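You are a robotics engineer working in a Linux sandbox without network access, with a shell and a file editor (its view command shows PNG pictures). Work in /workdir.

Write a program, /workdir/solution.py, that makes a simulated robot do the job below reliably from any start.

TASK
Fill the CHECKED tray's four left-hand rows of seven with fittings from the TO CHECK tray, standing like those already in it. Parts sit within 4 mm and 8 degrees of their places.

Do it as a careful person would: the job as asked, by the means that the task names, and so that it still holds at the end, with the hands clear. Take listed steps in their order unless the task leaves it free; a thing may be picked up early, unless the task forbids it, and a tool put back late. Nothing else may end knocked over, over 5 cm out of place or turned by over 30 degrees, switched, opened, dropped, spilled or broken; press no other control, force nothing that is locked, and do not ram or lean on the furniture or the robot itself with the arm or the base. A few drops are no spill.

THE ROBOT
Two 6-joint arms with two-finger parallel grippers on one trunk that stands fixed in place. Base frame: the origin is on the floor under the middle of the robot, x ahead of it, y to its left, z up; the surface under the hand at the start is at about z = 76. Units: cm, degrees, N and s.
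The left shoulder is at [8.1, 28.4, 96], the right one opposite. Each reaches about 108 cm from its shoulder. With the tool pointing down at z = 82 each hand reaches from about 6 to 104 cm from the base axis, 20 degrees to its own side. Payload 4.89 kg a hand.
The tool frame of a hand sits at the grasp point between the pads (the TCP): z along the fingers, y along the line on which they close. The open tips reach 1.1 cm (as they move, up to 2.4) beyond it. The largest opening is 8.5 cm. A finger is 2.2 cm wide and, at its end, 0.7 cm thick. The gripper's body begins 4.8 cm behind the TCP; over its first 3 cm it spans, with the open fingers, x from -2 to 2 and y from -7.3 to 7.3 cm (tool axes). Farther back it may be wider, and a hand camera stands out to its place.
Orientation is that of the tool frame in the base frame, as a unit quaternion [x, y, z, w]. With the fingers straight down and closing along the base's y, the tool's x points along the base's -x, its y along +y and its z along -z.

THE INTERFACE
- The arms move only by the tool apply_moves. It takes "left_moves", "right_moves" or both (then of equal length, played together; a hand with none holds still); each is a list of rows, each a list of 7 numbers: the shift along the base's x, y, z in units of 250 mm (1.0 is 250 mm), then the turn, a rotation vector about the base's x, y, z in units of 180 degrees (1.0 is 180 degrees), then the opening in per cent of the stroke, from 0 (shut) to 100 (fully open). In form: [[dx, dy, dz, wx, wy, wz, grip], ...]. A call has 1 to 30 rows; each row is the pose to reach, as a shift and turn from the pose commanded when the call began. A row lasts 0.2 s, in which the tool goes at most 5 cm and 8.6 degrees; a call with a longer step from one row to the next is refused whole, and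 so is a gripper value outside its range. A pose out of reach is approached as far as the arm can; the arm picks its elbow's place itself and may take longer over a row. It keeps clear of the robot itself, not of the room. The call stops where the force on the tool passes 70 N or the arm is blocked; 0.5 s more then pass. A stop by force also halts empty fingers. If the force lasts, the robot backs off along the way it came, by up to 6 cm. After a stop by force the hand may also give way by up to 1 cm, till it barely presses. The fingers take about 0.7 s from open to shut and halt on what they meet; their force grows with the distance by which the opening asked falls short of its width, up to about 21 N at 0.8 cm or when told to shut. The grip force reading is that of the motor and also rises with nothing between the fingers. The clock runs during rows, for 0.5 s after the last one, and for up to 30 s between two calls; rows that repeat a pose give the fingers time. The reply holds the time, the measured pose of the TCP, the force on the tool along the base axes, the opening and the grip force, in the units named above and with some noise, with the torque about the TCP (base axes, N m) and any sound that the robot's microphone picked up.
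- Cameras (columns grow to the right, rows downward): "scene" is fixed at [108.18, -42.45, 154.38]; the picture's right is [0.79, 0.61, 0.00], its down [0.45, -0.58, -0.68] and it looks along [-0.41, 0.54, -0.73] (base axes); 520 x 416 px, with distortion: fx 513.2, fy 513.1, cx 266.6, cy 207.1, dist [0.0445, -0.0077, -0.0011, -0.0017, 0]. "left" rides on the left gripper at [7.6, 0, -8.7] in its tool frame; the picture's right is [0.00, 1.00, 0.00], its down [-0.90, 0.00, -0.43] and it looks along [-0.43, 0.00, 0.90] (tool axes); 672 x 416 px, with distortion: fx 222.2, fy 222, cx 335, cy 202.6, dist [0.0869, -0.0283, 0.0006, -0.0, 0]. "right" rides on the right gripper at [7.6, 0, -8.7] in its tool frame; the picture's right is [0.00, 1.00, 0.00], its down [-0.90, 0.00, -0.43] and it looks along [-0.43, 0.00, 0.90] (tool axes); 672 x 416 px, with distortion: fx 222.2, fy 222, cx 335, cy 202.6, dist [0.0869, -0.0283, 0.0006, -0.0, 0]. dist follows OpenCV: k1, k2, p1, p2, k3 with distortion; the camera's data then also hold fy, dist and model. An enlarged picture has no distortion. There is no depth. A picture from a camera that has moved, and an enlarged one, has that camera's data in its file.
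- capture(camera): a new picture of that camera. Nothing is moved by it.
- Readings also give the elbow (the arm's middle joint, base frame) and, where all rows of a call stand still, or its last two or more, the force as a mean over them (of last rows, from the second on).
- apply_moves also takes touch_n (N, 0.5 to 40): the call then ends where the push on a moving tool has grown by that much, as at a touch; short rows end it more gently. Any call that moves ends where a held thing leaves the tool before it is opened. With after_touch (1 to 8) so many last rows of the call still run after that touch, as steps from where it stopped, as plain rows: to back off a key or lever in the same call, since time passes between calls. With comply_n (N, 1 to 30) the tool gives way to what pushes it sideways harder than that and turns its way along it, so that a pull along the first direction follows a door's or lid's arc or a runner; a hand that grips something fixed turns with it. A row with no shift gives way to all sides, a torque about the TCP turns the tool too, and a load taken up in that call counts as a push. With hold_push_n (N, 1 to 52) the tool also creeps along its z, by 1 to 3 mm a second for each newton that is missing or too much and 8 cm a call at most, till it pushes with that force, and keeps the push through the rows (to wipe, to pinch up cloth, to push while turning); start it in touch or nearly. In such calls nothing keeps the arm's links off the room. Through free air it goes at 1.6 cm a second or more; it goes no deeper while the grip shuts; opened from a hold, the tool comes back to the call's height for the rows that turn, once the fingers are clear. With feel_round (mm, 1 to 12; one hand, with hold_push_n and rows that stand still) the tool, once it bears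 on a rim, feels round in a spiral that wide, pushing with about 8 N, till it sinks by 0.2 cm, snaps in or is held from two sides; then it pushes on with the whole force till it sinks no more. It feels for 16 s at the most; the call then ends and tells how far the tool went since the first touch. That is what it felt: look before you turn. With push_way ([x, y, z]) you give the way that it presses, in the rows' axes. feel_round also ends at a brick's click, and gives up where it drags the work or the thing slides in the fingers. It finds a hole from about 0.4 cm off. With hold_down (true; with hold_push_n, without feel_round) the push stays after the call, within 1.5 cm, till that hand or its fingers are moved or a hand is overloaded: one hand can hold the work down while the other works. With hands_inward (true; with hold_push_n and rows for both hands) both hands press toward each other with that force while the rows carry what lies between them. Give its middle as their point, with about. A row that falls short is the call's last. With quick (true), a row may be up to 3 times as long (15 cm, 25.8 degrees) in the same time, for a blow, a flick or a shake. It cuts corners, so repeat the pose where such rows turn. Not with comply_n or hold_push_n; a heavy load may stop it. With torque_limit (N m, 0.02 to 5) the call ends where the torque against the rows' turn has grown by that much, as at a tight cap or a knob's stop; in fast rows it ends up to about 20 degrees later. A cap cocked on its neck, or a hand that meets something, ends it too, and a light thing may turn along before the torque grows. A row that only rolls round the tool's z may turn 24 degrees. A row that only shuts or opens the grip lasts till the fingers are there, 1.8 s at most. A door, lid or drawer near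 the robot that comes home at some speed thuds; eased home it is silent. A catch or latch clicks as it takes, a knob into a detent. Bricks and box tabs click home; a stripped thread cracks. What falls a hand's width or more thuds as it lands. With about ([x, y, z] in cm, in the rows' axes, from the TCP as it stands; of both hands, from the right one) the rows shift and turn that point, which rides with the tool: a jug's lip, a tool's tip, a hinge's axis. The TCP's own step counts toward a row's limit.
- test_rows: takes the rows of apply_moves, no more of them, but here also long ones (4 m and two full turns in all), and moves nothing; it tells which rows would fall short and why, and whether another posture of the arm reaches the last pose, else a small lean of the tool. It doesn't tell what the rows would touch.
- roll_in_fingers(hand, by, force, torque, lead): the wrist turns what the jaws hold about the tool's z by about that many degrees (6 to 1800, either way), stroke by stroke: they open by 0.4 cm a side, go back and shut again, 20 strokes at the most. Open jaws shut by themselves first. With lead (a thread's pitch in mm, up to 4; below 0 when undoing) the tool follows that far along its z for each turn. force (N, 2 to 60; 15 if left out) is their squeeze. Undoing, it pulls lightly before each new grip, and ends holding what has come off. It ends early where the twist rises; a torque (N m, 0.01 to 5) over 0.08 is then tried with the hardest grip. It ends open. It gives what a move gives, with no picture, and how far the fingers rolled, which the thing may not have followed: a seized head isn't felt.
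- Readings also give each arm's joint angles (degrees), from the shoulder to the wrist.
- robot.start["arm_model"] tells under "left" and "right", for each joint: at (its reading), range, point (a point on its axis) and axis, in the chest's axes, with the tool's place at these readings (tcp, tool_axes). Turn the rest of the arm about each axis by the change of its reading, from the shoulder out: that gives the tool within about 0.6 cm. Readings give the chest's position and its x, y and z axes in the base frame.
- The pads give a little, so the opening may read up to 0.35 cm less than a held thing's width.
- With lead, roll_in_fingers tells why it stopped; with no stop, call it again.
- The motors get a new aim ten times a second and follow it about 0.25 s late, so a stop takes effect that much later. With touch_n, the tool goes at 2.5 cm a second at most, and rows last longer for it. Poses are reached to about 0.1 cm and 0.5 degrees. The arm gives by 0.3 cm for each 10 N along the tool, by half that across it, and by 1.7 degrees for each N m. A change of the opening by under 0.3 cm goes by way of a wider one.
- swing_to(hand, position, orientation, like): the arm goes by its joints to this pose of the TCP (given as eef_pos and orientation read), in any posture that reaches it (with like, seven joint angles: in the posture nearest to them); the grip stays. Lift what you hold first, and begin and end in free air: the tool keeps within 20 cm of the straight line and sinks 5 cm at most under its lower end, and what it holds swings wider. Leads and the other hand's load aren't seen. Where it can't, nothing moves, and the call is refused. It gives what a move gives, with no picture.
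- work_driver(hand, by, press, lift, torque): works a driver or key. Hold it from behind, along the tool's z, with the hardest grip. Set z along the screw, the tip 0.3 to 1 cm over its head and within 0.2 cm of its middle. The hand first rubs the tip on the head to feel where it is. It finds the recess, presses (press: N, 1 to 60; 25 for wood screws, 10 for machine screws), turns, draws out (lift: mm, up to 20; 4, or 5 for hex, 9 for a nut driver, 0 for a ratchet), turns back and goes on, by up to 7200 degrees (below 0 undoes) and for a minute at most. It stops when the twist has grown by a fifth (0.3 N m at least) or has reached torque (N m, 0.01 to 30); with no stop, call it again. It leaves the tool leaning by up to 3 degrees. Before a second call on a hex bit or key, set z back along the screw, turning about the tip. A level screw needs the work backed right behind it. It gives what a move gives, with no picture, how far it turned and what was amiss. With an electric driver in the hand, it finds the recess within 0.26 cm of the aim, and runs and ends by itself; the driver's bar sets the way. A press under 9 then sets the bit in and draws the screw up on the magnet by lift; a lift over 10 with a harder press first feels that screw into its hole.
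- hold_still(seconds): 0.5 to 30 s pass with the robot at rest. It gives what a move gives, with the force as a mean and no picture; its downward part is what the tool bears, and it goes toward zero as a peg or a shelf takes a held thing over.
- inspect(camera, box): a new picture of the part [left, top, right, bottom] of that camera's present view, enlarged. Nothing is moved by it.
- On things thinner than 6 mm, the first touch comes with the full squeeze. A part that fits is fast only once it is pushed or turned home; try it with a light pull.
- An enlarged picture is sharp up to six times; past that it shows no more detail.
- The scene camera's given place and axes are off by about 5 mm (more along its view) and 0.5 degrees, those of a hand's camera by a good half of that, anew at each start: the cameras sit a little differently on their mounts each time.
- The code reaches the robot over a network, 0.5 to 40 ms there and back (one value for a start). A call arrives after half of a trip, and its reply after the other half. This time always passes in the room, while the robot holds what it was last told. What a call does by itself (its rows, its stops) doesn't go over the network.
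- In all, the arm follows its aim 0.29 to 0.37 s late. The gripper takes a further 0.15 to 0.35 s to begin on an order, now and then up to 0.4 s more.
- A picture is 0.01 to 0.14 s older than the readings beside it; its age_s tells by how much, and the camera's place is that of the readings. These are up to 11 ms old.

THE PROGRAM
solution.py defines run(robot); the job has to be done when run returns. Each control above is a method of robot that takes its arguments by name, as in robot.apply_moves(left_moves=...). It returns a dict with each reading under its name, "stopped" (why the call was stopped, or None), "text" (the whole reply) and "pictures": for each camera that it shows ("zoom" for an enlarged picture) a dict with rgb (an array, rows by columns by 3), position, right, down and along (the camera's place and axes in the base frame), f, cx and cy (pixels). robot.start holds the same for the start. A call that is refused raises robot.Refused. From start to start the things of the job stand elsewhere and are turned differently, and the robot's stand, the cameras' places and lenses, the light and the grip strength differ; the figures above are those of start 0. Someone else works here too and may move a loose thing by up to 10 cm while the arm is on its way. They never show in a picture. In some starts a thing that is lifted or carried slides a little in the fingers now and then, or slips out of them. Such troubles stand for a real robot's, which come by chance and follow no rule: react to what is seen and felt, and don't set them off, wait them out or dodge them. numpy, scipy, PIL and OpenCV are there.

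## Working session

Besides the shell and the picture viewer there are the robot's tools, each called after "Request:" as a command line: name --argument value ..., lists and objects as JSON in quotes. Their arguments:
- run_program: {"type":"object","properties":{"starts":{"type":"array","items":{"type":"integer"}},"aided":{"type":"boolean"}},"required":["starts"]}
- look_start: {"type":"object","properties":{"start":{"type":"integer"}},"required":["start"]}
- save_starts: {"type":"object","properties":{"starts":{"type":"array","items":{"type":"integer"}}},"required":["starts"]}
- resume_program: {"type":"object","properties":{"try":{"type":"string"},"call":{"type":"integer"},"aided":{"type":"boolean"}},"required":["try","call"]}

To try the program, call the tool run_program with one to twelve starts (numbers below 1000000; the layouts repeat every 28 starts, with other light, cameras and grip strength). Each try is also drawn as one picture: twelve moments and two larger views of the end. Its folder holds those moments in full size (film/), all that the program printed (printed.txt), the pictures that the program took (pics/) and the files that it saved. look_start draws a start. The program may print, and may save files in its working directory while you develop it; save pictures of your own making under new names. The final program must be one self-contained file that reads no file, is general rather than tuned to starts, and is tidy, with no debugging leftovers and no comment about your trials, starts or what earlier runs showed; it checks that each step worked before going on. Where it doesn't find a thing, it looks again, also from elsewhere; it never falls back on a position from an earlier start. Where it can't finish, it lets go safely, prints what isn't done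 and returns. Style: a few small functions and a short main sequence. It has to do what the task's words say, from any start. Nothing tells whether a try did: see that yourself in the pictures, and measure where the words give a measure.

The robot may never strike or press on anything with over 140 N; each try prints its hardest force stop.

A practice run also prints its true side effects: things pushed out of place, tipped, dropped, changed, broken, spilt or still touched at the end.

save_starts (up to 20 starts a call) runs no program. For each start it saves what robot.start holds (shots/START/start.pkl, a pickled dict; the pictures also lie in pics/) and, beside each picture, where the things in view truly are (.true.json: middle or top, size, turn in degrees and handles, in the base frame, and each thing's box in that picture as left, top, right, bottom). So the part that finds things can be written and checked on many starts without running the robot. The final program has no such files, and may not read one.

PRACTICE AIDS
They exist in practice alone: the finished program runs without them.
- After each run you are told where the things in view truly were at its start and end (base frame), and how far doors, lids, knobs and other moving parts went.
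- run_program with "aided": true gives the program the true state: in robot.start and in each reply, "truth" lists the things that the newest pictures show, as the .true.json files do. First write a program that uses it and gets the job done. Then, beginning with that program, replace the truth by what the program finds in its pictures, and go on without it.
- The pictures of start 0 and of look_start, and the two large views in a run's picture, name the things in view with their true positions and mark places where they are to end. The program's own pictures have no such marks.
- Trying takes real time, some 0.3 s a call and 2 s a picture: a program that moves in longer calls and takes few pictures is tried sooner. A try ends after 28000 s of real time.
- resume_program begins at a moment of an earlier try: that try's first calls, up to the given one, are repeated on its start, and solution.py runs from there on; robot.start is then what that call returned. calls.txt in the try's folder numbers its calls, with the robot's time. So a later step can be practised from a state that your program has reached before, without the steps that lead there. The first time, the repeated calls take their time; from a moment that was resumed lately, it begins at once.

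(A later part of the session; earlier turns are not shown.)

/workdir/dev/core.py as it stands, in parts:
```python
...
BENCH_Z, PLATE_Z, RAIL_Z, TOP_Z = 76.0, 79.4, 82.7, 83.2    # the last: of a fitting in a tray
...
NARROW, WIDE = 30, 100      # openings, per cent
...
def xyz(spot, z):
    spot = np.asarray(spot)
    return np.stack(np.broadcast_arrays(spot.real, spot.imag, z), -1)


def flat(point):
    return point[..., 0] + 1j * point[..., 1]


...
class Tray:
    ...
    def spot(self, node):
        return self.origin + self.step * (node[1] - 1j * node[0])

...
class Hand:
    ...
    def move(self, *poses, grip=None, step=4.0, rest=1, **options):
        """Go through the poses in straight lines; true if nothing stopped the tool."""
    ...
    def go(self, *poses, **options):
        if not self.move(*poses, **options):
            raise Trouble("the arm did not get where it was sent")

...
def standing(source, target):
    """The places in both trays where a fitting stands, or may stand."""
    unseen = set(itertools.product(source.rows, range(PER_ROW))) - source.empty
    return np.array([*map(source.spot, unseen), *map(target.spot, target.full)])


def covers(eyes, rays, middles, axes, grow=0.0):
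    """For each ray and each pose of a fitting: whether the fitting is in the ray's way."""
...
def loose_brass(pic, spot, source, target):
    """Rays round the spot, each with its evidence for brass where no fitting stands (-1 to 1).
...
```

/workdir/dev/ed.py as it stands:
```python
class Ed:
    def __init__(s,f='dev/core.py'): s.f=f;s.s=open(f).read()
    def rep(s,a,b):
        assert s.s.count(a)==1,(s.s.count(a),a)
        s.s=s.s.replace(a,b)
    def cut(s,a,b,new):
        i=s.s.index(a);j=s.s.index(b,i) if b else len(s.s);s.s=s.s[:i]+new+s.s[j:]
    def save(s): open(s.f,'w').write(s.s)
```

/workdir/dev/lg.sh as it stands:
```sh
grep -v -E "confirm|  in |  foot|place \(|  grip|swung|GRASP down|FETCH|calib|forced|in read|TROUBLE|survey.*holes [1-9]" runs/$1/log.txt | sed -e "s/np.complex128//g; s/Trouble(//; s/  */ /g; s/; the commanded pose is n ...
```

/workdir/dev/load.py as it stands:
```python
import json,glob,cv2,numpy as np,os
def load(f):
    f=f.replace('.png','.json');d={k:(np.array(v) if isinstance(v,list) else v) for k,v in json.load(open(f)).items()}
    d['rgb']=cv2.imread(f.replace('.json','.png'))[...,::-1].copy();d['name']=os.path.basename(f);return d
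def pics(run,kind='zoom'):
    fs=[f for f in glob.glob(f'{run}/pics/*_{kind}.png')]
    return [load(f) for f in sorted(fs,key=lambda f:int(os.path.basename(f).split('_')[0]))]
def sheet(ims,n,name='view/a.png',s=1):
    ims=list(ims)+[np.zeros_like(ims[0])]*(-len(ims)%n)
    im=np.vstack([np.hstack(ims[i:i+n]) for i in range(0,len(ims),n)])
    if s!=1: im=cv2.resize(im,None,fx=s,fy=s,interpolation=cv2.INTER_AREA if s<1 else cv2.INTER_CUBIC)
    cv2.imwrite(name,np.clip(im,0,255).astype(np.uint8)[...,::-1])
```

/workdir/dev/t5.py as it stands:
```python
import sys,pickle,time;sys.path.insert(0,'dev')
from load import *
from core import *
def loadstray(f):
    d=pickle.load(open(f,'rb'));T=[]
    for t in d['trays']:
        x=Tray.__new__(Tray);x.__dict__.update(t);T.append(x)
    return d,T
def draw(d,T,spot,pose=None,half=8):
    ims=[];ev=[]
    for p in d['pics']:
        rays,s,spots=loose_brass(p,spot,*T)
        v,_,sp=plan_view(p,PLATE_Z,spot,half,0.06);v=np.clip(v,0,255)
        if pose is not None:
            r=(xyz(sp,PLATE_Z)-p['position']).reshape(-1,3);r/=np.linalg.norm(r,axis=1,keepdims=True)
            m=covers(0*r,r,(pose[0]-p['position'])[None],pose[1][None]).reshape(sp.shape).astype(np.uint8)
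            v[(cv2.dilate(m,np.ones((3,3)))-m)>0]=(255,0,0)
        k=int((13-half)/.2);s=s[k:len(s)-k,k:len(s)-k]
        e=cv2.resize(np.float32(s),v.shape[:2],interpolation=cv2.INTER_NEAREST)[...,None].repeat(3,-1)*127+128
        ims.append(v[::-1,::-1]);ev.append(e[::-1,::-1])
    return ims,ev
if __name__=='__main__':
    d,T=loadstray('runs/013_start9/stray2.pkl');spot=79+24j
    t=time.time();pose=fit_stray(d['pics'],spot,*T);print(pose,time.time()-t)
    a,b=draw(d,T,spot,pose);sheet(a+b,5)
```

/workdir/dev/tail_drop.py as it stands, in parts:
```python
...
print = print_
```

Request:
run_program --starts '[2,16,9,13,5,11]'

```text
start 2: the program ran to its end; ended at 1192 s after 571 calls; force stops 0; side effects: none; picture: runs/020_start2/film.png
truly, at the start (base frame, cm): brass fitting middle [83.0, -2.8, 80.7], turned 86.0 degrees; brass fitting middle [83.1, -6.5, 80.7], turned 35.0 degrees; brass fitting middle [83.1, -10.1, 80.7], turned 79.0 degrees; brass fitting middle [79.3, -10.2, 80.7], turned -77.0 degrees; brass fitting middle [61.0, -2.8, 80.7], turned -26.0 degrees; brass fitting middle [64.6, -2.7, 80.7], turned -150.0 degrees; brass fitting middle [68.3, -2.8, 80.7], turned 160.0 degrees; brass fitting middle [72.0, -2.7, 80.7], turned -28.0 degrees; brass fitting middle [75.7, -2.8, 80.7], turned -31.0 degrees; brass fitting middle [79.4, -2.8, 80.7], turned 144.0 degrees; brass fitting middle [60.9, -6.4, 80.7], turned -139.0 degrees; brass fitting middle [64.7, -6.4, 80.7], turned 159.0 degrees; brass fitting middle [68.3, -6.4, 80.7], turned -142.0 degrees; brass fitting middle [71.9, -6.4, 80.7], turned -85.0 degrees; brass fitting middle [75.6, -6.5, 80.7], turned 143.0 degrees; brass fitting middle [79.3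, -6.5, 80.7], turned 144.0 degrees
truly, at the end (base frame, cm): brass fitting middle [83.0, -2.8, 80.7], turned 86.0 degrees; brass fitting middle [83.1, -6.5, 80.7], turned 35.0 degrees; brass fitting middle [83.1, -10.1, 80.7], turned 79.0 degrees; brass fitting middle [79.3, -10.2, 80.7], turned -77.0 degrees; brass fitting middle [61.0, -2.8, 80.7], turned -26.0 degrees; brass fitting middle [64.6, -2.7, 80.7], turned -150.0 degrees; brass fitting middle [68.3, -2.8, 80.7], turned 160.0 degrees; brass fitting middle [72.0, -2.7, 80.7], turned -28.0 degrees; brass fitting middle [75.7, -2.8, 80.7], turned -31.0 degrees; brass fitting middle [79.4, -2.8, 80.7], turned 144.0 degrees; brass fitting middle [60.9, -6.4, 80.7], turned -139.0 degrees; brass fitting middle [64.7, -6.4, 80.7], turned 159.0 degrees; brass fitting middle [68.3, -6.4, 80.7], turned -142.0 degrees; brass fitting middle [71.9, -6.4, 80.7], turned -85.0 degrees; brass fitting middle [75.6, -6.5, 80.7], turned 143.0 degrees; brass fitting middle [79.3, -6.5, 80.7], turned 144.0 degrees

start 16: the program ran to its end; ended at 1438 s after 735 calls; force stops 0; side effects: none; picture: runs/020_start16/film.png
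truly, at the start (base frame, cm): brass fitting middle [88.0, -2.8, 80.7], turned 86.0 degrees; brass fitting middle [88.1, -6.5, 80.7], turned 35.0 degrees; brass fitting middle [88.1, -10.1, 80.7], turned 79.0 degrees; brass fitting middle [84.3, -10.2, 80.7], turned -77.0 degrees; brass fitting middle [66.0, -2.8, 80.7], turned -26.0 degrees; brass fitting middle [69.6, -2.7, 80.7], turned -150.0 degrees; brass fitting middle [73.3, -2.8, 80.7], turned 160.0 degrees; brass fitting middle [77.0, -2.7, 80.7], turned -28.0 degrees; brass fitting middle [80.7, -2.8, 80.7], turned -31.0 degrees; brass fitting middle [84.4, -2.8, 80.7], turned 144.0 degrees; brass fitting middle [65.9, -6.4, 80.7], turned -139.0 degrees; brass fitting middle [69.7, -6.4, 80.7], turned 159.0 degrees; brass fitting middle [73.3, -6.4, 80.7], turned -142.0 degrees; brass fitting middle [77.0, -6.4, 80.7], turned -85.0 degrees; brass fitting middle [80.6, -6.5, 80.7], turned 143.0 degrees; brass fitting middle [84.3, -6.5, 80.7], turned 144.0 degrees
truly, at the end (base frame, cm): brass fitting middle [88.0, -2.8, 80.7], turned 86.0 degrees; brass fitting middle [88.1, -6.5, 80.7], turned 35.0 degrees; brass fitting middle [88.1, -10.1, 80.7], turned 79.0 degrees; brass fitting middle [84.3, -10.2, 80.7], turned -77.0 degrees; brass fitting middle [66.0, -2.8, 80.7], turned -26.0 degrees; brass fitting middle [69.6, -2.7, 80.7], turned -150.0 degrees; brass fitting middle [73.3, -2.8, 80.7], turned 160.0 degrees; brass fitting middle [77.0, -2.7, 80.7], turned -28.0 degrees; brass fitting middle [80.7, -2.8, 80.7], turned -31.0 degrees; brass fitting middle [84.4, -2.8, 80.7], turned 144.0 degrees; brass fitting middle [65.8, -6.5, 80.7], turned -140.0 degrees; brass fitting middle [69.7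, -6.4, 80.7], turned 159.0 degrees; brass fitting middle [73.3, -6.4, 80.7], turned -142.0 degrees; brass fitting middle [76.9, -6.4, 80.7], turned -85.0 degrees; brass fitting middle [80.6, -6.5, 80.7], turned 143.0 degrees; brass fitting middle [84.3, -6.5, 80.7], turned 144.0 degrees

start 9: the program ran to its end; ended at 1663 s after 835 calls; force stops 0; side effects: none; picture: runs/020_start9/film.png
truly, at the start (base frame, cm): brass fitting middle [98.0, 12.2, 80.7], turned 86.0 degrees; brass fitting middle [98.1, 8.5, 80.7], turned 35.0 degrees; brass fitting middle [98.1, 4.9, 80.7], turned 79.0 degrees; brass fitting middle [94.3, 4.8, 80.7], turned -77.0 degrees; brass fitting middle [76.0, 12.2, 80.7], turned -26.0 degrees; brass fitting middle [79.6, 12.3, 80.7], turned -150.0 degrees; brass fitting middle [83.3, 12.2, 80.7], turned 160.0 degrees; brass fitting middle [87.0, 12.3, 80.7], turned -28.0 degrees; brass fitting middle [90.7, 12.2, 80.7], turned -31.0 degrees; brass fitting middle [94.4, 12.2, 80.7], turned 144.0 degrees; brass fitting middle [75.9, 8.6, 80.7], turned -139.0 degrees; brass fitting middle [79.7, 8.6, 80.7], turned 159.0 degrees; brass fitting middle [83.3, 8.6, 80.7], turned -142.0 degrees; brass fitting middle [87.0, 8.5, 80.7], turned -85.0 degrees; brass fitting middle [90.6, 8.5, 80.7], turned 143.0 degrees; brass fitting middle [94.3, 8.5, 80.7], turned 144.0 degrees
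truly, at the end (base frame, cm): brass fitting middle [98.0, 12.2, 80.7], turned 86.0 degrees; brass fitting middle [98.1, 8.5, 80.7], turned 35.0 degrees; brass fitting middle [98.1, 4.9, 80.7], turned 79.0 degrees; brass fitting middle [94.3, 4.8, 80.7], turned -77.0 degrees; brass fitting middle [75.9, 12.3, 80.7], turned -31.0 degrees; brass fitting middle [79.7, 12.2, 80.7], turned -149.0 degrees; brass fitting middle [83.2, 12.3, 80.7], turned 159.0 degrees; brass fitting middle [87.0, 12.2, 80.7], turned -28.0 degrees; brass fitting middle [90.8, 12.1, 80.7], turned -35.0 degrees; brass fitting middle [94.2, 12.1, 80.7], turned 152.0 degrees; brass fitting middle [75.9, 8.6, 80.7], turned -139.0 degrees; brass fitting middle [79.7, 8.6, 80.7], turned 159.0 degrees; brass fitting middle [83.2, 8.4, 80.7], turned -139.0 degrees; brass fitting middle [87.0, 8.6, 80.7], turned -90.0 degrees; brass fitting middle [90.5, 8.4, 80.7], turned 142.0 degrees; brass fitting middle [94.5, 8.5, 80.7], turned 141.0 degrees

start 13: the program ran to its end; ended at 1364 s after 676 calls; force stops 0; side effects: none; picture: runs/020_start13/film.png
truly, at the start (base frame, cm): brass fitting middle [93.0, 2.2, 80.7], turned 86.0 degrees; brass fitting middle [93.1, -1.5, 80.7], turned 35.0 degrees; brass fitting middle [93.1, -5.1, 80.7], turned 79.0 degrees; brass fitting middle [89.3, -5.2, 80.7], turned -77.0 degrees; brass fitting middle [71.0, 2.2, 80.7], turned -26.0 degrees; brass fitting middle [74.6, 2.3, 80.7], turned -150.0 degrees; brass fitting middle [78.3, 2.2, 80.7], turned 160.0 degrees; brass fitting middle [82.0, 2.3, 80.7], turned -28.0 degrees; brass fitting middle [85.7, 2.2, 80.7], turned -31.0 degrees; brass fitting middle [89.4,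 2.2, 80.7], turned 144.0 degrees; brass fitting middle [70.9, -1.4, 80.7], turned -139.0 degrees; brass fitting middle [74.7, -1.4, 80.7], turned 159.0 degrees; brass fitting middle [78.3, -1.4, 80.7], turned -142.0 degrees; brass fitting middle [82.0, -1.5, 80.7], turned -85.0 degrees; brass fitting middle [85.6, -1.5, 80.7], turned 143.0 degrees; brass fitting middle [89.3, -1.5, 80.7], turned 144.0 degrees
truly, at the end (base frame, cm): brass fitting middle [93.0, 2.2, 80.7], turned 86.0 degrees; brass fitting middle [93.1, -1.5, 80.7], turned 35.0 degrees; brass fitting middle [93.1, -5.1, 80.7], turned 79.0 degrees; brass fitting middle [89.3, -5.2, 80.7], turned -77.0 degrees; brass fitting middle [71.0, 2.2, 80.7], turned -26.0 degrees; brass fitting middle [74.6, 2.3, 80.7], turned -150.0 degrees; brass fitting middle [78.3, 2.2, 80.7], turned 160.0 degrees; brass fitting middle [82.0, 2.3, 80.7], turned -28.0 degrees; brass fitting middle [85.7, 2.2, 80.7], turned -31.0 degrees; brass fitting middle [89.4, 2.2, 80.7], turned 144.0 degrees; brass fitting middle [70.9, -1.4, 80.7], turned -127.0 degrees; brass fitting middle [74.7, -1.4, 80.7], turned 159.0 degrees; brass fitting middle [78.2, -1.3, 80.7], turned -143.0 degrees; brass fitting middle [82.0, -1.4, 80.7], turned -86.0 degrees; brass fitting middle [85.6, -1.5, 80.7], turned 143.0 degrees; brass fitting middle [89.3, -1.5, 80.7], turned 144.0 degrees

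start 5: the program ran to its end; ended at 1877 s after 953 calls; force stops 0; side effects: none; picture: runs/020_start5/film.png
truly, at the start (base frame, cm): brass fitting middle [83.0, -2.8, 80.7], turned 86.0 degrees; brass fitting middle [83.1, -6.5, 80.7], turned 35.0 degrees; brass fitting middle [83.1, -10.1, 80.7], turned 79.0 degrees; brass fitting middle [79.3, -10.2, 80.7], turned -77.0 degrees; brass fitting middle [61.0, -2.8, 80.7], turned -26.0 degrees; brass fitting middle [64.6, -2.7, 80.7], turned -150.0 degrees; brass fitting middle [68.3, -2.8, 80.7], turned 160.0 degrees; brass fitting middle [72.0, -2.7, 80.7], turned -28.0 degrees; brass fitting middle [75.7, -2.8, 80.7], turned -31.0 degrees; brass fitting middle [79.4, -2.8, 80.7], turned 144.0 degrees; brass fitting middle [60.9, -6.4, 80.7], turned -139.0 degrees; brass fitting middle [64.7, -6.4, 80.7], turned 159.0 degrees; brass fitting middle [68.3, -6.4, 80.7], turned -142.0 degrees; brass fitting middle [71.9, -6.4, 80.7], turned -85.0 degrees; brass fitting middle [75.6, -6.5, 80.7], turned 143.0 degrees; brass fitting middle [79.3, -6.5, 80.7], turned 144.0 degrees
truly, at the end (base frame, cm): brass fitting middle [83.0, -2.8, 80.7], turned 86.0 degrees; brass fitting middle [83.1, -6.6, 80.7], turned 35.0 degrees; brass fitting middle [83.1, -10.2, 80.7], turned 79.0 degrees; brass fitting middle [79.3, -10.2, 80.7], turned -77.0 degrees; brass fitting middle [61.0, -2.8, 80.7], turned -26.0 degrees; brass fitting middle [64.6, -2.8, 80.7], turned -150.0 degrees; brass fitting middle [68.3, -2.8, 80.7], turned 160.0 degrees; brass fitting middle [71.9, -2.7, 80.7], turned -28.0 degrees; brass fitting middle [75.6, -2.9, 80.7], turned -41.0 degrees; brass fitting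 middle [79.4, -2.8, 80.7], turned 144.0 degrees; brass fitting middle [60.9, -6.5, 80.7], turned -139.0 degrees; brass fitting middle [64.7, -6.4, 80.7], turned 159.0 degrees; brass fitting middle [68.3, -6.5, 80.7], turned -142.0 degrees; brass fitting middle [48.5, -15.1, 77.3], turned 1.0 degrees; brass fitting middle [75.6, -6.5, 80.7], turned 143.0 degrees; brass fitting middle [79.3, -6.5, 80.7], turned 144.0 degrees

start 11: the program ran to its end; ended at 1721 s after 862 calls; force stops 0; side effects: none; picture: runs/020_start11/film.png
truly, at the start (base frame, cm): brass fitting middle [88.0, -2.8, 80.7], turned 86.0 degrees; brass fitting middle [88.1, -6.5, 80.7], turned 35.0 degrees; brass fitting middle [88.1, -10.1, 80.7], turned 79.0 degrees; brass fitting middle [84.3, -10.2, 80.7], turned -77.0 degrees; brass fitting middle [66.0, -2.8, 80.7], turned -26.0 degrees; brass fitting middle [69.6, -2.7, 80.7], turned -150.0 degrees; brass fitting middle [73.3, -2.8, 80.7], turned 160.0 degrees; brass fitting middle [77.0, -2.7, 80.7], turned -28.0 degrees; brass fitting middle [80.7, -2.8, 80.7], turned -31.0 degrees; brass fitting middle [84.4, -2.8, 80.7], turned 144.0 degrees; brass fitting middle [65.9, -6.4, 80.7], turned -139.0 degrees; brass fitting middle [69.7, -6.4, 80.7], turned 159.0 degrees; brass fitting middle [73.3, -6.4, 80.7], turned -142.0 degrees; brass fitting middle [76.9, -6.4, 80.7], turned -85.0 degrees; brass fitting middle [80.6, -6.5, 80.7], turned 143.0 degrees; brass fitting middle [84.3, -6.5, 80.7], turned 144.0 degrees
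truly, at the end (base frame, cm): brass fitting middle [88.0, -2.8, 80.7], turned 86.0 degrees; brass fitting middle [88.1, -6.5, 80.7], turned 35.0 degrees; brass fitting middle [88.1, -10.1, 80.7], turned 79.0 degrees; brass fitting middle [84.3, -10.2, 80.7], turned -77.0 degrees; brass fitting middle [66.0, -2.8, 80.7], turned -26.0 degrees; brass fitting middle [69.6, -2.7, 80.7], turned -150.0 degrees; brass fitting middle [73.3, -2.9, 80.7], turned 160.0 degrees; brass fitting middle [77.0, -2.7, 80.7], turned -28.0 degrees; brass fitting middle [80.7, -2.8, 80.7], turned -31.0 degrees; brass fitting middle [84.4, -2.8, 80.7], turned 144.0 degrees; brass fitting middle [65.9, -6.4, 80.7], turned -139.0 degrees; brass fitting middle [69.7, -6.4, 80.7], turned 159.0 degrees; brass fitting middle [73.2, -6.6, 80.7], turned -145.0 degrees; brass fitting middle [76.9, -6.5, 80.7], turned -85.0 degrees; brass fitting middle [80.6, -6.5, 80.7], turned 143.0 degrees; brass fitting middle [84.3, -6.5, 80.7], turned 144.0 degrees
```

```bash
cd /workdir; for s in 2 16 9 13 5 11; do echo "== $s: $(grep -c RECOVERED runs/020_start$s/log.txt) rec, $(grep -c 'GAVE UP' runs/020_start$s/log.txt) gave up, $(grep -c 'GRASP lean' runs/020_start$s/log.txt) grasps; $(tail -1 runs/020_start$s/log.txt | cut -c1-80)"; grep PRINT runs/020_start$s/log.txt | cut -c14-90 | sort | uniq -c; done; bash dev/lg.sh 020_start5 150 | tail -32
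```

```text
== 2: 5 rec, 0 gave up, 10 grasps; 1192.2 PRINT The four left-hand rows of the CHECKED tray are full.
      1 The four left-hand rows of the CHECKED tray are full.
      5 Trouble: a fitting slipped out of the fingers
      2 Trouble: the fingers missed a fitting
== 16: 5 rec, 0 gave up, 11 grasps; 1437.7 PRINT The four left-hand rows of the CHECKED tray are full.
      1 The four left-hand rows of the CHECKED tray are full.
      7 Trouble: a fitting slipped out of the fingers
== 9: 7 rec, 0 gave up, 14 grasps; 1663.2 PRINT The four left-hand rows of the CHECKED tray are full.
      1 The four left-hand rows of the CHECKED tray are full.
     10 Trouble: a fitting slipped out of the fingers
      2 Trouble: the fingers missed a fitting
== 13: 6 rec, 0 gave up, 10 grasps; 1364.4 PRINT The four left-hand rows of the CHECKED tray are full.
      1 The four left-hand rows of the CHECKED tray are full.
      7 Trouble: a fitting slipped out of the fingers
      1 Trouble: the fingers missed a fitting
== 5: 4 rec, 1 gave up, 15 grasps; 1877.0 GAVE UP
      9 Trouble: a fitting slipped out of the fingers
      6 Trouble: the arm did not get where it was sent
      1 Trouble: the fingers missed a fitting
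== 11: 6 rec, 0 gave up, 14 grasps; 1721.3 PRINT The four left-hand rows of the CHECKED tray are full.
      1 The four left-hand rows of the CHECKED tray are full.
      7 Trouble: a fitting slipped out of the fingers
      1 Trouble: a tray is not as it was
1285 S23 [ 47.98 -19.87 77.19] [0.98 0.2 0.02]
1302 S24 [ 47.97 -19.88 77.1 ] [ 0.98 0.17 -0.06] lean 0 ax [1. 0. 0.06] mid [-0.3 0. 1.4] op 4.81 room 1.33 short 0.08 shut 2.99 out 0j
1368 S25 [ 46.13 -14.22 77.14] [-0.04 1. -0. ] lean 0 ax [-1. 0. 0.] mid [0.1 0. 1.4] op 4.86 room 1.39 short 1.59 shut 2.05 out 0j
1405 STOP stopped in row 5 (left hand): the held thing left the tool; the commanded pose is now the [ 46.18 -14.12 81.35] 0.0
1405  a fitting slipped out of the fingers
1419 S26 [ 50.5 -13.63 77.12] [-0.04 1. 0.03]
1434 S27 [ 50.49 -13.63 77.09] [0. 1. 0.02] lean 0 ax [-1. -0. -0.03] mid [2.3 0. 1.6] op 3.57 room 0.84 short 0.08 shut 1.58 out 0j
1489 S28 [ 50.96 -16.07 77.21] [-0.02 1. 0.08]
1510 S29 [ 50.96 -16.05 77.25] [-0.02 1. 0.06] lean 3 ax [-1. -0. -0.05] mid [2.3 0. 1.5] op 3.52 room 0.82 short 0.08 shut 1.57 out 0j
1571 S30 None
1609 S33 None
1620 SHORT ['left hand out of reach, approached as far as the arm can: row 5 (row 5: the arm would meet the other arm; short by 1.2 cm and 1.0 degrees
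1620  the arm did not get where it was sent
1621 SHORT ['left hand out of reach, approached as far as the arm can: row 2 (row 2: the arm would meet the other arm; short by 0.9 cm and 0.0 degrees
1632 S34 None
1672 S37 None
1684 SHORT ['left hand out of reach, approached as far as the arm can: row 5 (row 5: the arm would meet the other arm; short by 1.0 cm and 0.0 degrees
1684  the arm did not get where it was sent
1685 SHORT ['left hand out of reach, approached as far as the arm can: row 1 (row 1: the arm would meet the other arm; short by 1.8 cm and 0.0 degrees
1695 S38 None
1735 S41 None
1745 SHORT ['left hand out of reach, approached as far as the arm can: row 5 (row 5: the arm would meet the other arm; short by 0.9 cm and 0.0 degrees
1745  the arm did not get where it was sent
1757 S42 None
1796 S45 None
1808 SHORT ['left hand out of reach, approached as far as the arm can: row 5 (row 5: the arm would meet the other arm; short by 1.2 cm and 1.0 degrees
1808  the arm did not get where it was sent
1821 S46 None
1862 S49 None
1874 SHORT ['left hand out of reach, approached as far as the arm can: row 5 (row 5: the arm would meet the other arm; short by 0.6 cm and 0.0 degrees
1874  the arm did not get where it was sent
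1877 GAVE UP
```

```bash
cd /workdir; bash dev/lg.sh 020_start5 170 | head -n -32 | tail -32; python3 dev/t9.py 020_start5:30; cat dev/t9.py
```

```text
307  a fitting slipped out of the fingers
319 S6 [64.98 10.46 80.74] [0.02 0.71 0.7 ] lean 5 ax [ 0.65 -0. -0.76] mid [0.4 0. 1.3] op 4.77 room 0.72 short 0.07 shut 3.02 out 0j
391 S7 [ 48.77 -13.43 77.97] [-0.03 0.02 1. ]
410 RECOVERED
457 DROP at row 1 of 7
459  a fitting slipped out of the fingers
471 S8 [76.85 2.81 77.07] [ 0.15 -0.98 0.12]
489 S9 [76.85 2.92 77.23] [ 0.12 -0.98 0.12] lean 2 ax [ 0.99 -0.05 -0.09] mid [0. 0. 1.3] op 4.22 room 0.51 short 0.13 shut 2.99 out (-0.37+0.65j)
565 S10 [ 48.37 -13.74 77.12] [-0.23 0.97 0.01] lean 48 ax [ 0.66 0. -0.75] mid [0.5 0. 1.7] op 4.81 room 0.85 short 0.1 shut 3.0 out 0j
635 S11 [ 48.06 -12.9 77.94] [-0.02 0.03 1. ]
658 RECOVERED
711 DROP at row 1 of 8
714  a fitting slipped out of the fingers
726 S12 [75.25 2.94 77.1 ] [ 0.89 -0.45 -0.03]
744 S13 [75.23 2.9 77.1 ] [ 0.9 -0.43 0.06] lean 4 ax [-0.38 0.92 -0. ] mid [ 0.1 -0.4 1.2] op 6.99 room 0.56 short 0.04 shut 5.14 out 0j
792 STOP stopped in row 6 (left hand): the held thing left the tool; the commanded pose is now the [75.34 2.8 90.71] 0.0
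792  a fitting slipped out of the fingers
808 S14 [67.84 2.16 77.23] [-0.85 0.53 0.01]
822 S15 [67.82 2.17 77.23] [-0.85 0.53 -0. ] lean 0 ax [ 0.48 -0.88 0.02] mid [-1.5 0.7 1.6] op 6.36 room 0.84 short 0.14 shut 4.25 out (0.38+0.65j)
868 STOP stopped in row 4 (left hand): the held thing left the tool; the commanded pose is now the [67.68 4.33 84.73] 0.0
868  a fitting slipped out of the fingers
884 S16 [66.97 3.92 77.06] [-0.97 -0.23 0.01] lean 1 ax [-0.24 -0.97 -0.02] mid [0.4 0.4 1.1] op 7.18 room 0.6 short 0.14 shut 5.11 out 0j
965 S17 [ 48.21 -14.43 77.09] [0.03 1. 0.04] lean 47 ax [ 0.64 -0. -0.77] mid [ 0.5 -0. 1.7] op 4.85 room 0.85 short 0.08 shut 3.02 out 0j
1036 S18 [ 48.86 -13.31 77.8 ] [-0.02 0.03 1. ]
1056 RECOVERED
1125 DROP at row 4 of 8
1128  a fitting slipped out of the fingers
1149 S20 [73.25 -5.19 82.03] [-0.54 -0.75 0.38]
1163 S21 [73.16 -4.99 82.32] [-0.49 -0.83 0.25] lean 37 ax [-0.64 0. -0.77] mid [ 1.7 -0. 3.3] op 2.49 room -0.01 short 2.6
1200  the fingers missed a fitting
1202 SHORT ['left hand out of reach, approached as far as the arm can: row 7 (row 7: joint 3 at its end (1 is at the shoulder); short by 2.0 cm and 0.0 degrees)']
1216 S22 [73.16 -5.19 81.98] [-0.5 -0.77 0.4 ] lean 5 ax [-0.88 0.2 -0.44] mid [ 1.6 -0.1 2.6] op 4.51 room 0.59 short 0.09 shut 1.55 out 0j
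020_start5:30 (47.9-13.8j) (46.9-13.8j) 0.53
import sys;sys.path.insert(0,'dev')
from t5 import *
rows=[]
for arg in sys.argv[1:]:
    run,n=arg.split(':');d,T=loadstray(f'runs/{run}/stray{n}.pkl')
    _,signs,spots=zip(*[loose_brass(p,d['spot'],*T) for p in d['pics']])
    brass=cv2.GaussianBlur(np.maximum(signs,0).mean(0),(0,0),6);seed=spots[0].flat[brass.argmax()]
    print(arg,np.round(d['spot'],1),np.round(seed,1),round(brass.max(),3))
    a,b=draw(d,T,d['spot'],None,12);rows+=[a[0],a[1],a[3],b[0]]
sheet(rows,4,s=0.85)
```

View /workdir/view/a.png

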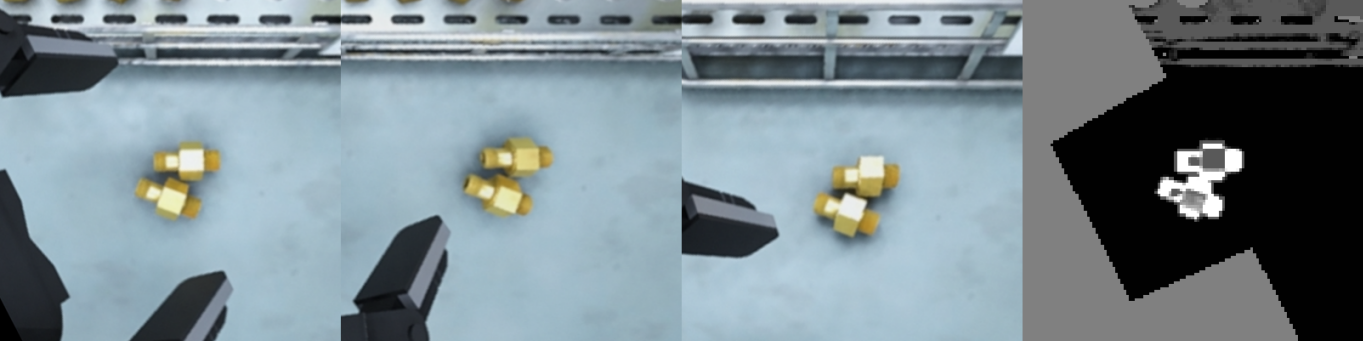

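```bash
cd /workdir; python3 dev/t6.py 020_start5:21 020_start5:22 020_start5:23; awk '$1>1215 && $1<1290' runs/020_start5/log.txt | cut -c1-170
```

```text
020_start5:21 (74.1-4.8j) 0.268 (array([73.1, -5.1, 82.3]), array([-0.49, -0.82,  0.28]))
020_start5:22 (74-4.8j) 0.269 (array([73.2, -5.3, 81.9]), array([-0.52, -0.73,  0.45]))
020_start5:23 (47.6-18.6j) 0.479 (array([ 48. , -19.8,  77.2]), array([0.97, 0.22, 0.04]))
1216.5 STRAY 22 (73.96-4.79j) [73.16 -5.19 81.98] [-0.5  -0.77  0.4 ]
1216.5 GRASP lean 5 ax [-0.88  0.2  -0.44] mid [ 1.6 -0.1  2.6] op 4.51 room 0.59
1243.8   swung left [ 71.71  -6.43 102.23] [27.6, 44.1, 0.0, 47.2, 95.9, 92.2, -106.2]
1251.7 GRASP short by 0.09
1253.1 GRASP shut 1.55
1253.1 GRASP out 0j
1256.4 FETCH [73.16-5.19j 73.16-5.19j]
1276.2   swung left [ 47.71 -13.81 102.21] [37.0, 16.7, 0.0, 103.9, 152.6, 75.5, 158.0]
1276.2 GRASP down (47.76-13.8j)
1276.2 FETCH [47.76-13.8j 47.76-13.8j]
1285.5 STRAY 23 (47.56-18.6j) [ 47.98 -19.87  77.19] [0.98 0.2  0.02]
```

View /workdir/view/a.png

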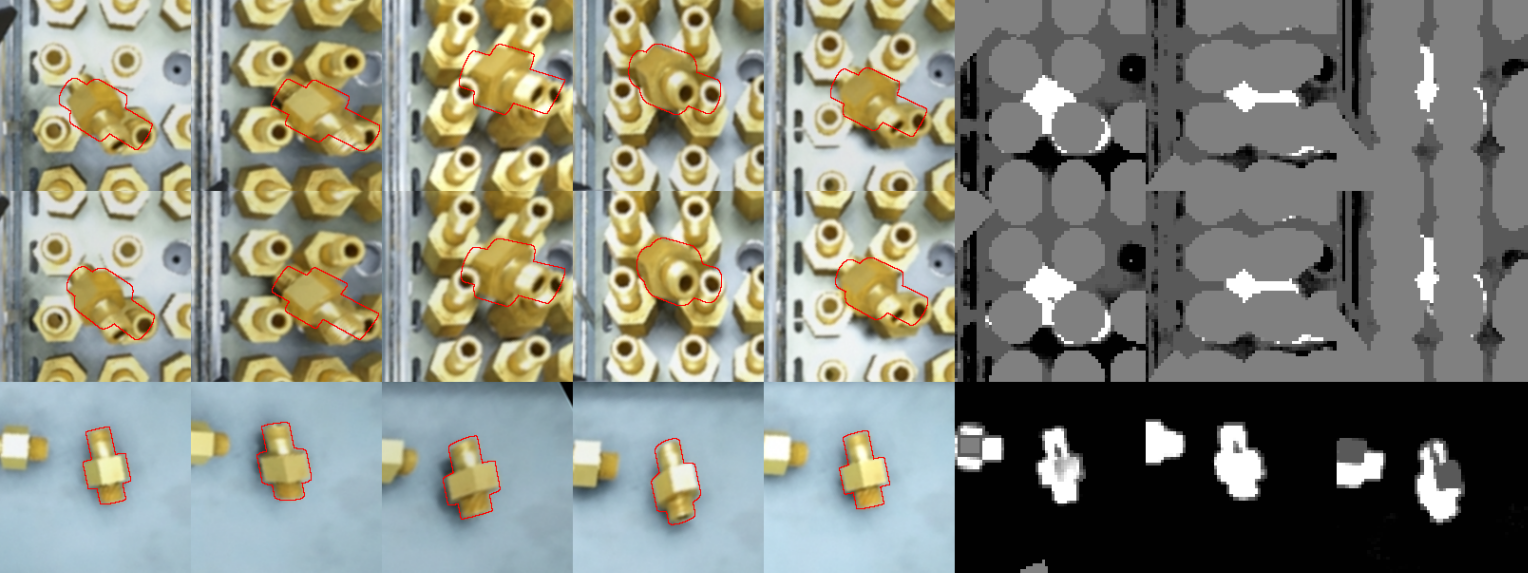

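```bash
cd /workdir; cp dev/core.py dev/v020.py; python3 - <<'E'
import sys;sys.path.insert(0,'dev')
from ed import Ed
e=Ed()
e.rep('''def fit_stray(''','''def overlap(middles, axes, others):
    """For each pose of a fitting: how deep it would cut into the tops of standing ones."""
    along, radius = np.array([(-1.5, 0.8), (-0.5, 1.25), (0.5, 1.25), (1.5, 0.8), (2.5, 0.8)]).T
    core = middles[:, None] + along[:, None] * axes[:, None]
    gap = abs(flat(core)[..., None] - others).min(-1) - 0.5
    return np.maximum(radius - np.maximum(gap, core[..., 2] - TOP_Z + 0.3), 0).sum(1)


def fit_stray(''')
e.rep('''        return -signs @ covers(eyes, rays, middles, axes) - np.sum(25 / (1 + miss / 0.1), -1)
''','''        return (100 * overlap(origin + middles, axes, standing(source, target))
                - signs @ covers(eyes, rays, middles, axes) - np.sum(25 / (1 + miss / 0.1), -1))
''')
e.rep('''    boxes = [(-1.1, 1.1, width / 2, y + 0.75, tip - 1.5, tip),''','''    boxes = [(-1.1, 1.1, width / 2 - 0.4, y + 0.75, tip - 1.5, tip),''')
e.save()
E
for s in 2 16 9 13 5 11; do grep -E "STRAY [0-9]+ .*(8[1-5]\.[0-9]* *\]) \[" runs/020_start$s/log.txt | awk -v s=$s '{printf "020_start%s:%s ",s,$3}'; done; echo; python3 dev/t6.py 020_start5:21 020_start5:22
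```

```text
020_start2:15 020_start2:16 020_start16:8 020_start16:9 020_start16:18 020_start16:19 020_start9:1 020_start9:2 020_start9:9 020_start9:10 020_start9:24 020_start9:25 020_start9:27 020_start9:28 020_start13:2 020_start13:3 020_start13:8 020_start13:9 020_start5:1 020_start5:2 020_start5:20 020_start5:21 020_start5:22 020_start11:2 020_start11:3 020_start11:6 020_start11:7 
020_start5:21 (74.1-4.8j) 0.268 (array([73.3, -4.9, 82. ]), array([ 0.46,  0.23, -0.86]))
020_start5:22 (74-4.8j) 0.269 (array([73.2, -4.8, 82.3]), array([-0.6 , -0.34,  0.73]))
```

View /workdir/view/a.png

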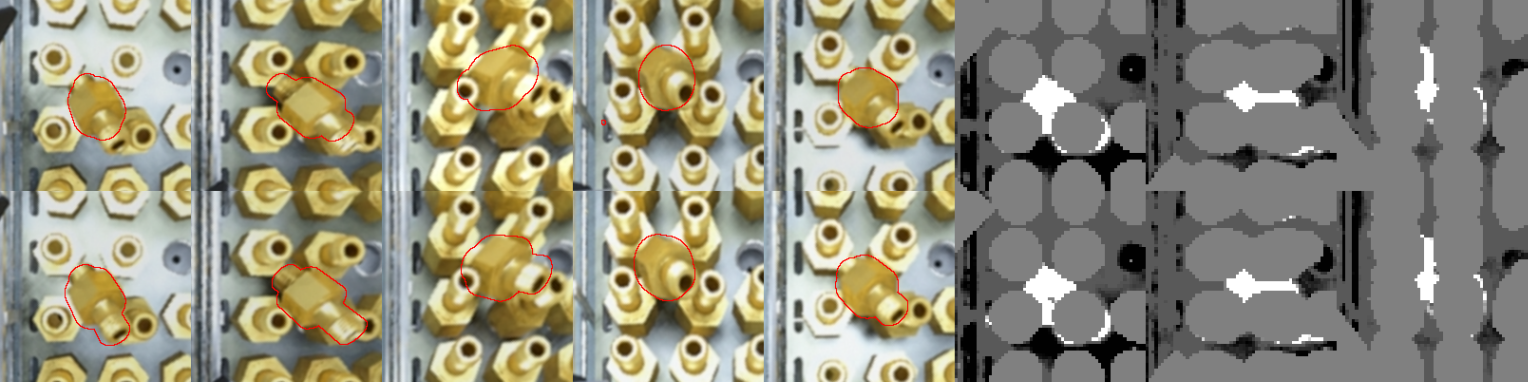

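```bash
cd /workdir; cat > dev/t11.py <<'E'
import os;os.environ['OMP_NUM_THREADS']=os.environ['OPENBLAS_NUM_THREADS']='1'
import sys;sys.path.insert(0,'dev')
from t5 import *
import core,v020
from multiprocessing import Pool
def one(arg):
    run,n=arg.split(':');d,T=loadstray(f'runs/{run}/stray{n}.pkl')
    _,signs,spots=zip(*[loose_brass(p,d['spot'],*T) for p in d['pics']])
    brass=cv2.GaussianBlur(np.maximum(signs,0).mean(0),(0,0),6);seed=spots[0].flat[brass.argmax()]
    s=arg[9:]
    for m in (v020,core,core,core):
        p=m.fit_stray(d['pics'],seed,*T)
        s+=' | '+(' '.join('%.1f'%v for v in np.r_[p[0][2],p[1]])+' o%.1f'%overlap(p[0][None],p[1][None],standing(*T))[0] if p else 'None')
    return s
if __name__=='__main__':
    with Pool(2) as p:
        for s in p.imap(one,sys.argv[1:]): print(s,flush=True)
E
python3 dev/t11.py 020_start2:16 020_start16:9 020_start16:19 020_start9:2 020_start9:10 020_start9:25 020_start9:28 020_start13:3 020_start13:9 020_start5:2 020_start5:21 020_start5:22 020_start11:3 020_start11:7; for s in 2 9 13; do bash dev/lg.sh 020_start$s 150 | grep -B1 -E "missed|left the tool; the" | grep -v "^--" | cut -c1-135; done
```

```text
2:16 | 81.3 0.3 -0.5 -0.8 o0.0 | 81.3 0.3 -0.5 -0.8 o0.0 | 81.4 0.3 -0.5 -0.8 o0.0 | 81.3 0.3 -0.5 -0.8 o0.0
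16:9 | 82.3 -0.7 -0.2 0.7 o0.0 | 82.3 -0.7 -0.2 0.7 o0.0 | 82.3 -0.7 -0.1 0.6 o0.0 | 82.3 -0.7 -0.2 0.7 o0.0
16:19 | 82.5 0.9 0.0 -0.4 o0.1 | 82.4 0.9 0.0 -0.4 o0.1 | 82.4 0.9 0.0 -0.4 o0.1 | 82.4 0.9 0.0 -0.4 o0.1
9:2 | 81.5 -0.0 0.4 0.9 o0.0 | 81.5 -0.0 0.5 0.9 o0.0 | 81.5 -0.0 0.5 0.9 o0.0 | 81.5 -0.0 0.5 0.9 o0.0
9:10 | 82.1 -0.1 -1.0 -0.1 o0.0 | 82.1 -0.1 -1.0 -0.1 o0.0 | 82.1 -0.1 -1.0 -0.1 o0.0 | 82.1 -0.1 -1.0 -0.1 o0.0
9:25 | 81.3 -0.0 0.0 1.0 o0.0 | 81.3 0.0 0.0 1.0 o0.0 | 81.3 0.0 0.0 1.0 o0.0 | 81.3 -0.0 0.0 1.0 o0.0
9:28 | 81.8 0.2 -0.7 0.7 o0.0 | 81.8 0.3 -0.7 0.6 o0.0 | 81.7 0.2 -0.7 0.7 o0.0 | 81.7 0.2 -0.7 0.7 o0.0
13:3 | 81.4 -0.0 -0.9 -0.4 o0.0 | 81.5 -0.0 -0.9 -0.5 o0.0 | 81.5 -0.0 -0.9 -0.5 o0.0 | 81.4 -0.0 -0.9 -0.5 o0.0
13:9 | 81.4 -0.0 -0.0 1.0 o0.0 | 81.5 0.0 -0.0 1.0 o0.0 | 81.4 0.0 -0.0 1.0 o0.0 | 81.4 0.0 -0.0 1.0 o0.0
5:2 | 81.9 0.7 0.6 0.4 o2.3 | 82.0 -0.3 -0.3 -0.9 o0.0 | 82.0 -0.3 -0.3 -0.9 o0.0 | 82.0 -0.3 -0.3 -0.9 o0.0
5:21 | 82.2 -0.5 -0.8 0.3 o2.0 | 82.0 0.5 0.2 -0.9 o0.0 | 82.0 0.5 0.2 -0.9 o0.0 | 82.0 0.5 0.2 -0.9 o0.0
5:22 | 81.9 -0.5 -0.7 0.4 o2.1 | 82.1 -0.5 -0.3 0.8 o0.0 | 82.3 -0.6 -0.3 0.7 o0.0 | 82.3 -0.6 -0.3 0.7 o0.0
11:3 | 82.6 -0.3 -0.9 -0.4 o0.3 | 83.0 -0.2 -0.8 -0.5 o0.0 | 82.9 -0.2 -0.8 -0.5 o0.1 | 83.0 -0.3 -0.8 -0.5 o0.1
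11:7 | 84.6 -0.0 -0.0 1.0 o0.0 | 84.6 -0.0 -0.0 1.0 o0.0 | 84.6 -0.0 -0.0 1.0 o0.0 | 84.6 -0.0 -0.0 1.0 o0.0
924 S15 [61.57 13.5 81.42] [ 0.24 -0.53 -0.82] lean 50 ax [-0.99 0. 0.15] mid [-2.3 0. 2.1] op 2.32 room 0.02 short 1.34
960  the fingers missed a fitting
975 S16 [61.56 13.5 81.35] [ 0.28 -0.53 -0.8 ] lean 35 ax [ 0.02 -0. 1. ] mid [-0.6 -0. 3.5] op 2.32 room 0.16 short 0.88
1013  the fingers missed a fitting
152 S3 [63.39 1.17 77.99] [-0.01 0.01 1. ]
172  the fingers missed a fitting
349  a fitting slipped out of the fingers
349 STOP stopped in row 2 (left hand): the held thing left the tool; the commanded pose is now the [77.07 23.88 90.33] 0.0
700  a fitting slipped out of the fingers
701 STOP stopped in row 2 (left hand): the held thing left the tool; the commanded pose is now the [72.98 24.32 90.67] 0.0
756 S15 [80.97 25.76 80.63] [0.19 0.98 0.03] lean 3 ax [ 1. -0. -0.03] mid [-2.5 0. 1.5] op 2.19 room -0.14 short 1.54
799  the fingers missed a fitting
816 S16 [80.81 25.63 80.69] [ 0.28 0.96 -0.05] lean 23 ax [ 0.98 -0. 0.2 ] mid [-2.7 0. 1.5] op 2.26 room -0.06 short 0.19 shut 1.59 ou
857 STOP stopped in row 8 (left hand): the held thing left the tool; the commanded pose is now the [82.24 27.67 84.97] 0.01
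1358 S25 [85.27 24.48 81.33] [0.01 0.01 1. ] lean 0 ax [ 0. -0. -1.] mid [-0. -0. 0.6] op 4.85 room 0.99 short 0.13 shut 2.82 out 0j
1401 STOP stopped in row 4 (left hand): the held thing left the tool; the commanded pose is now the [85.32 24.53 90.82] 0.0
1418 S26 [85.24 22.12 80.77] [-0.06 -0.54 0.84] lean 0 ax [ 0.54 0. -0.84] mid [ 0. -0. 1.2] op 4.85 room 0.98 short 0.16 shut 2.96 out
1458 STOP stopped in row 9 (left hand): the held thing left the tool; the commanded pose is now the [64.57 2.99 90.72] 0.0
577 RECOVERED
578 STOP stopped in row 4 (right hand): the held thing left the tool; the commanded pose is now the [ 62.38 -10.23 90.63] 0.02
691 S13 [57.32 -9.02 77.33] [-0.01 -1. -0.04] lean 48 ax [ 0.7 0. -0.72] mid [0.4 0. 1.5] op 4.87 room 0.85 short 0.12
733  the fingers missed a fitting
953  a fitting slipped out of the fingers
954 STOP stopped in row 2 (right hand): the held thing left the tool; the commanded pose is now the [57.65 -8.87 91.04] 0.0
```

```bash
cd /workdir; bash dev/lg.sh 020_start9 130 | awk '$1>=150 && $1<=200'; bash dev/lg.sh 020_start13 130 | awk '$1>=690 && $1<=770'; grep -E "^ *(1[5-7][0-9])\." runs/020_start9/log.txt | cut -c1-140; python3 - <<'E'
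import sys;sys.path.insert(0,'dev')
from ed import Ed
e=Ed()
e.rep('''        self.go((xyz(foot, self.top + height) - turn.apply(self.camera_at), turn),
                grip=0 if self.holding else WIDE, rest=2)
''','''        self.move((xyz(foot, self.top + height) - turn.apply(self.camera_at), turn),
                  grip=0 if self.holding else WIDE, rest=2)
''')
e.rep('''"""A picture from that high over the fittings, and that short of the spot."""''','''"""A picture from that high over the fittings and that short of the spot, or near there."""''')
e.save()
E
awk 'length>100{print FILENAME": "FNR": "$0}' dev/core.py; python3 dev/t6.py 020_start13:13 020_start13:14 020_start9:3 020_start9:4
```

```text
152 S3 [63.39 1.17 77.99] [-0.01 0.01 1. ]
172  the fingers missed a fitting
185 S4 [67.02 6.57 77.89] [-0.03 -0.01 1. ]
691 S13 [57.32 -9.02 77.33] [-0.01 -1. -0.04] lean 48 ax [ 0.7 0. -0.72] mid [0.4 0. 1.5] op 4.87 room 0.85 short 0.12
733  the fingers missed a fitting
750 S14 [54.15 -4.84 77.16] [-0.04 -1. -0.01]
768 S15 [54.14 -4.86 77.28] [-0.05 -1. 0.01] lean 53 ax [-0.58 -0. -0.81] mid [-0.4 -0. 1.5] op 4.84 room 1.18 short 0.04 shut 2.9
 152.7 STRAY 3 (62.95+1.37j) [63.39  1.17 77.99] [-0.01  0.01  1.  ]
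 172.8 TROUBLE in shut_on Trouble('the fingers missed a fitting')
 172.8 PRINT Trouble: the fingers missed a fitting
 176.4   swung left [ 62.7    1.92 102.14] [18.8, 16.5, 0.0, 104.2, 152.5, 74.9, 157.7]
 176.4 FETCH [63.39+1.17j 63.39+1.17j]
020_start13:13 (56.6-9.9j) 0.333 (array([57.3, -9. , 77.3]), array([-0.01, -1.  , -0.05]))
020_start13:14 (53.7-6.2j) 0.347 (array([54.1, -4.9, 77.3]), array([-0.04, -1.  , -0.01]))
020_start9:3 (62.9+1.4j) 0.285 (array([63.4,  1.2, 78. ]), array([-0.02,  0.02,  1.  ]))
020_start9:4 (66.2+6.4j) 0.255 (array([67. ,  6.6, 77.9]), array([-0.02, -0.01,  1.  ]))
```

View /workdir/view/a.png

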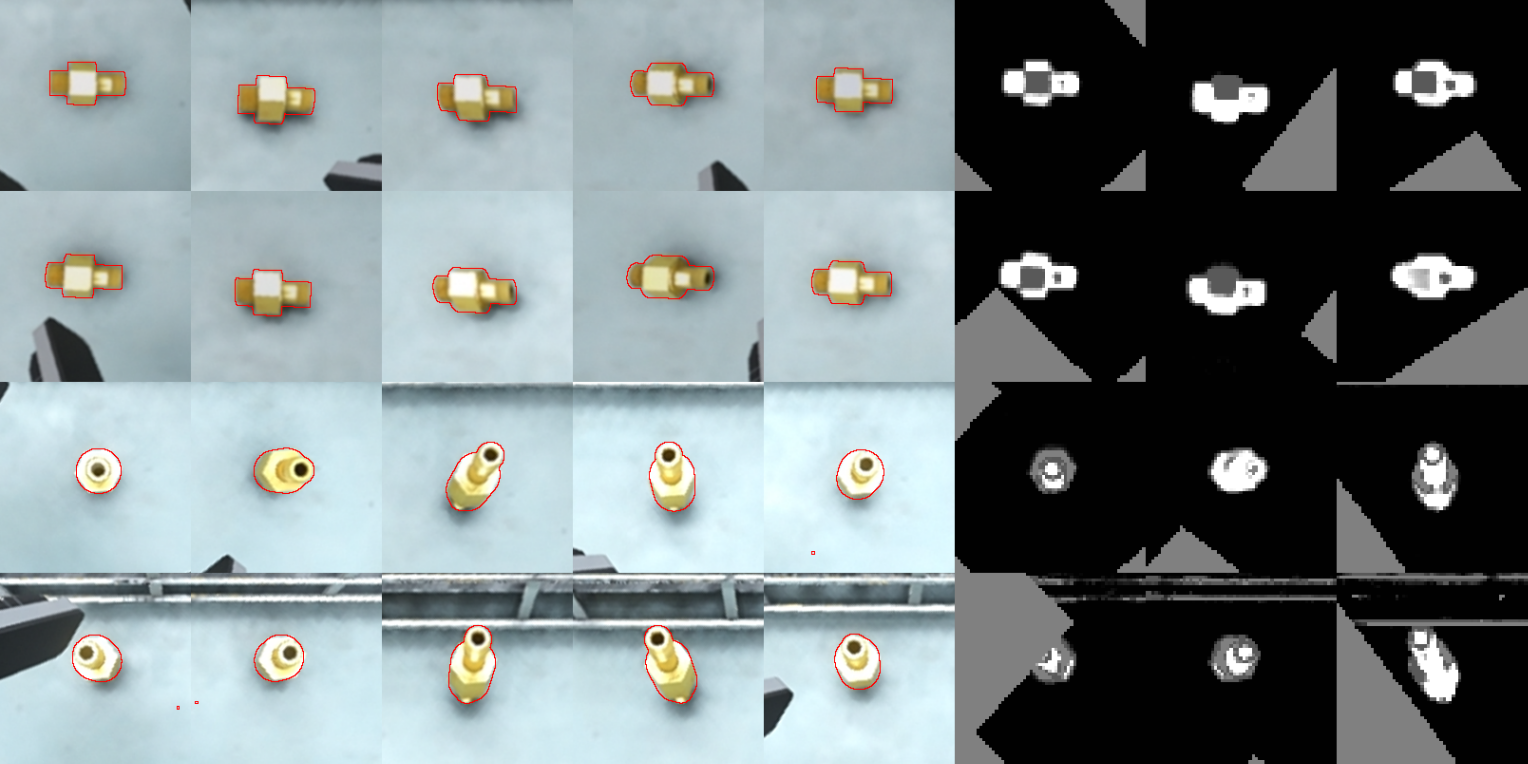

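```bash
cd /workdir; cp dev/core.py solution.py; cp dev/core.py dev/v021.py; python3 dev/smoke.py 1 2>&1 | tail -4 | cut -c1-150; python3 -m pyflakes solution.py 2>&1 | head
```

```text
Trouble: the two trays were not found
Trouble: the two trays were not found
Trouble: the two trays were not found
Not done: the trays were not found.
python3.13: No module named pyflakes
```

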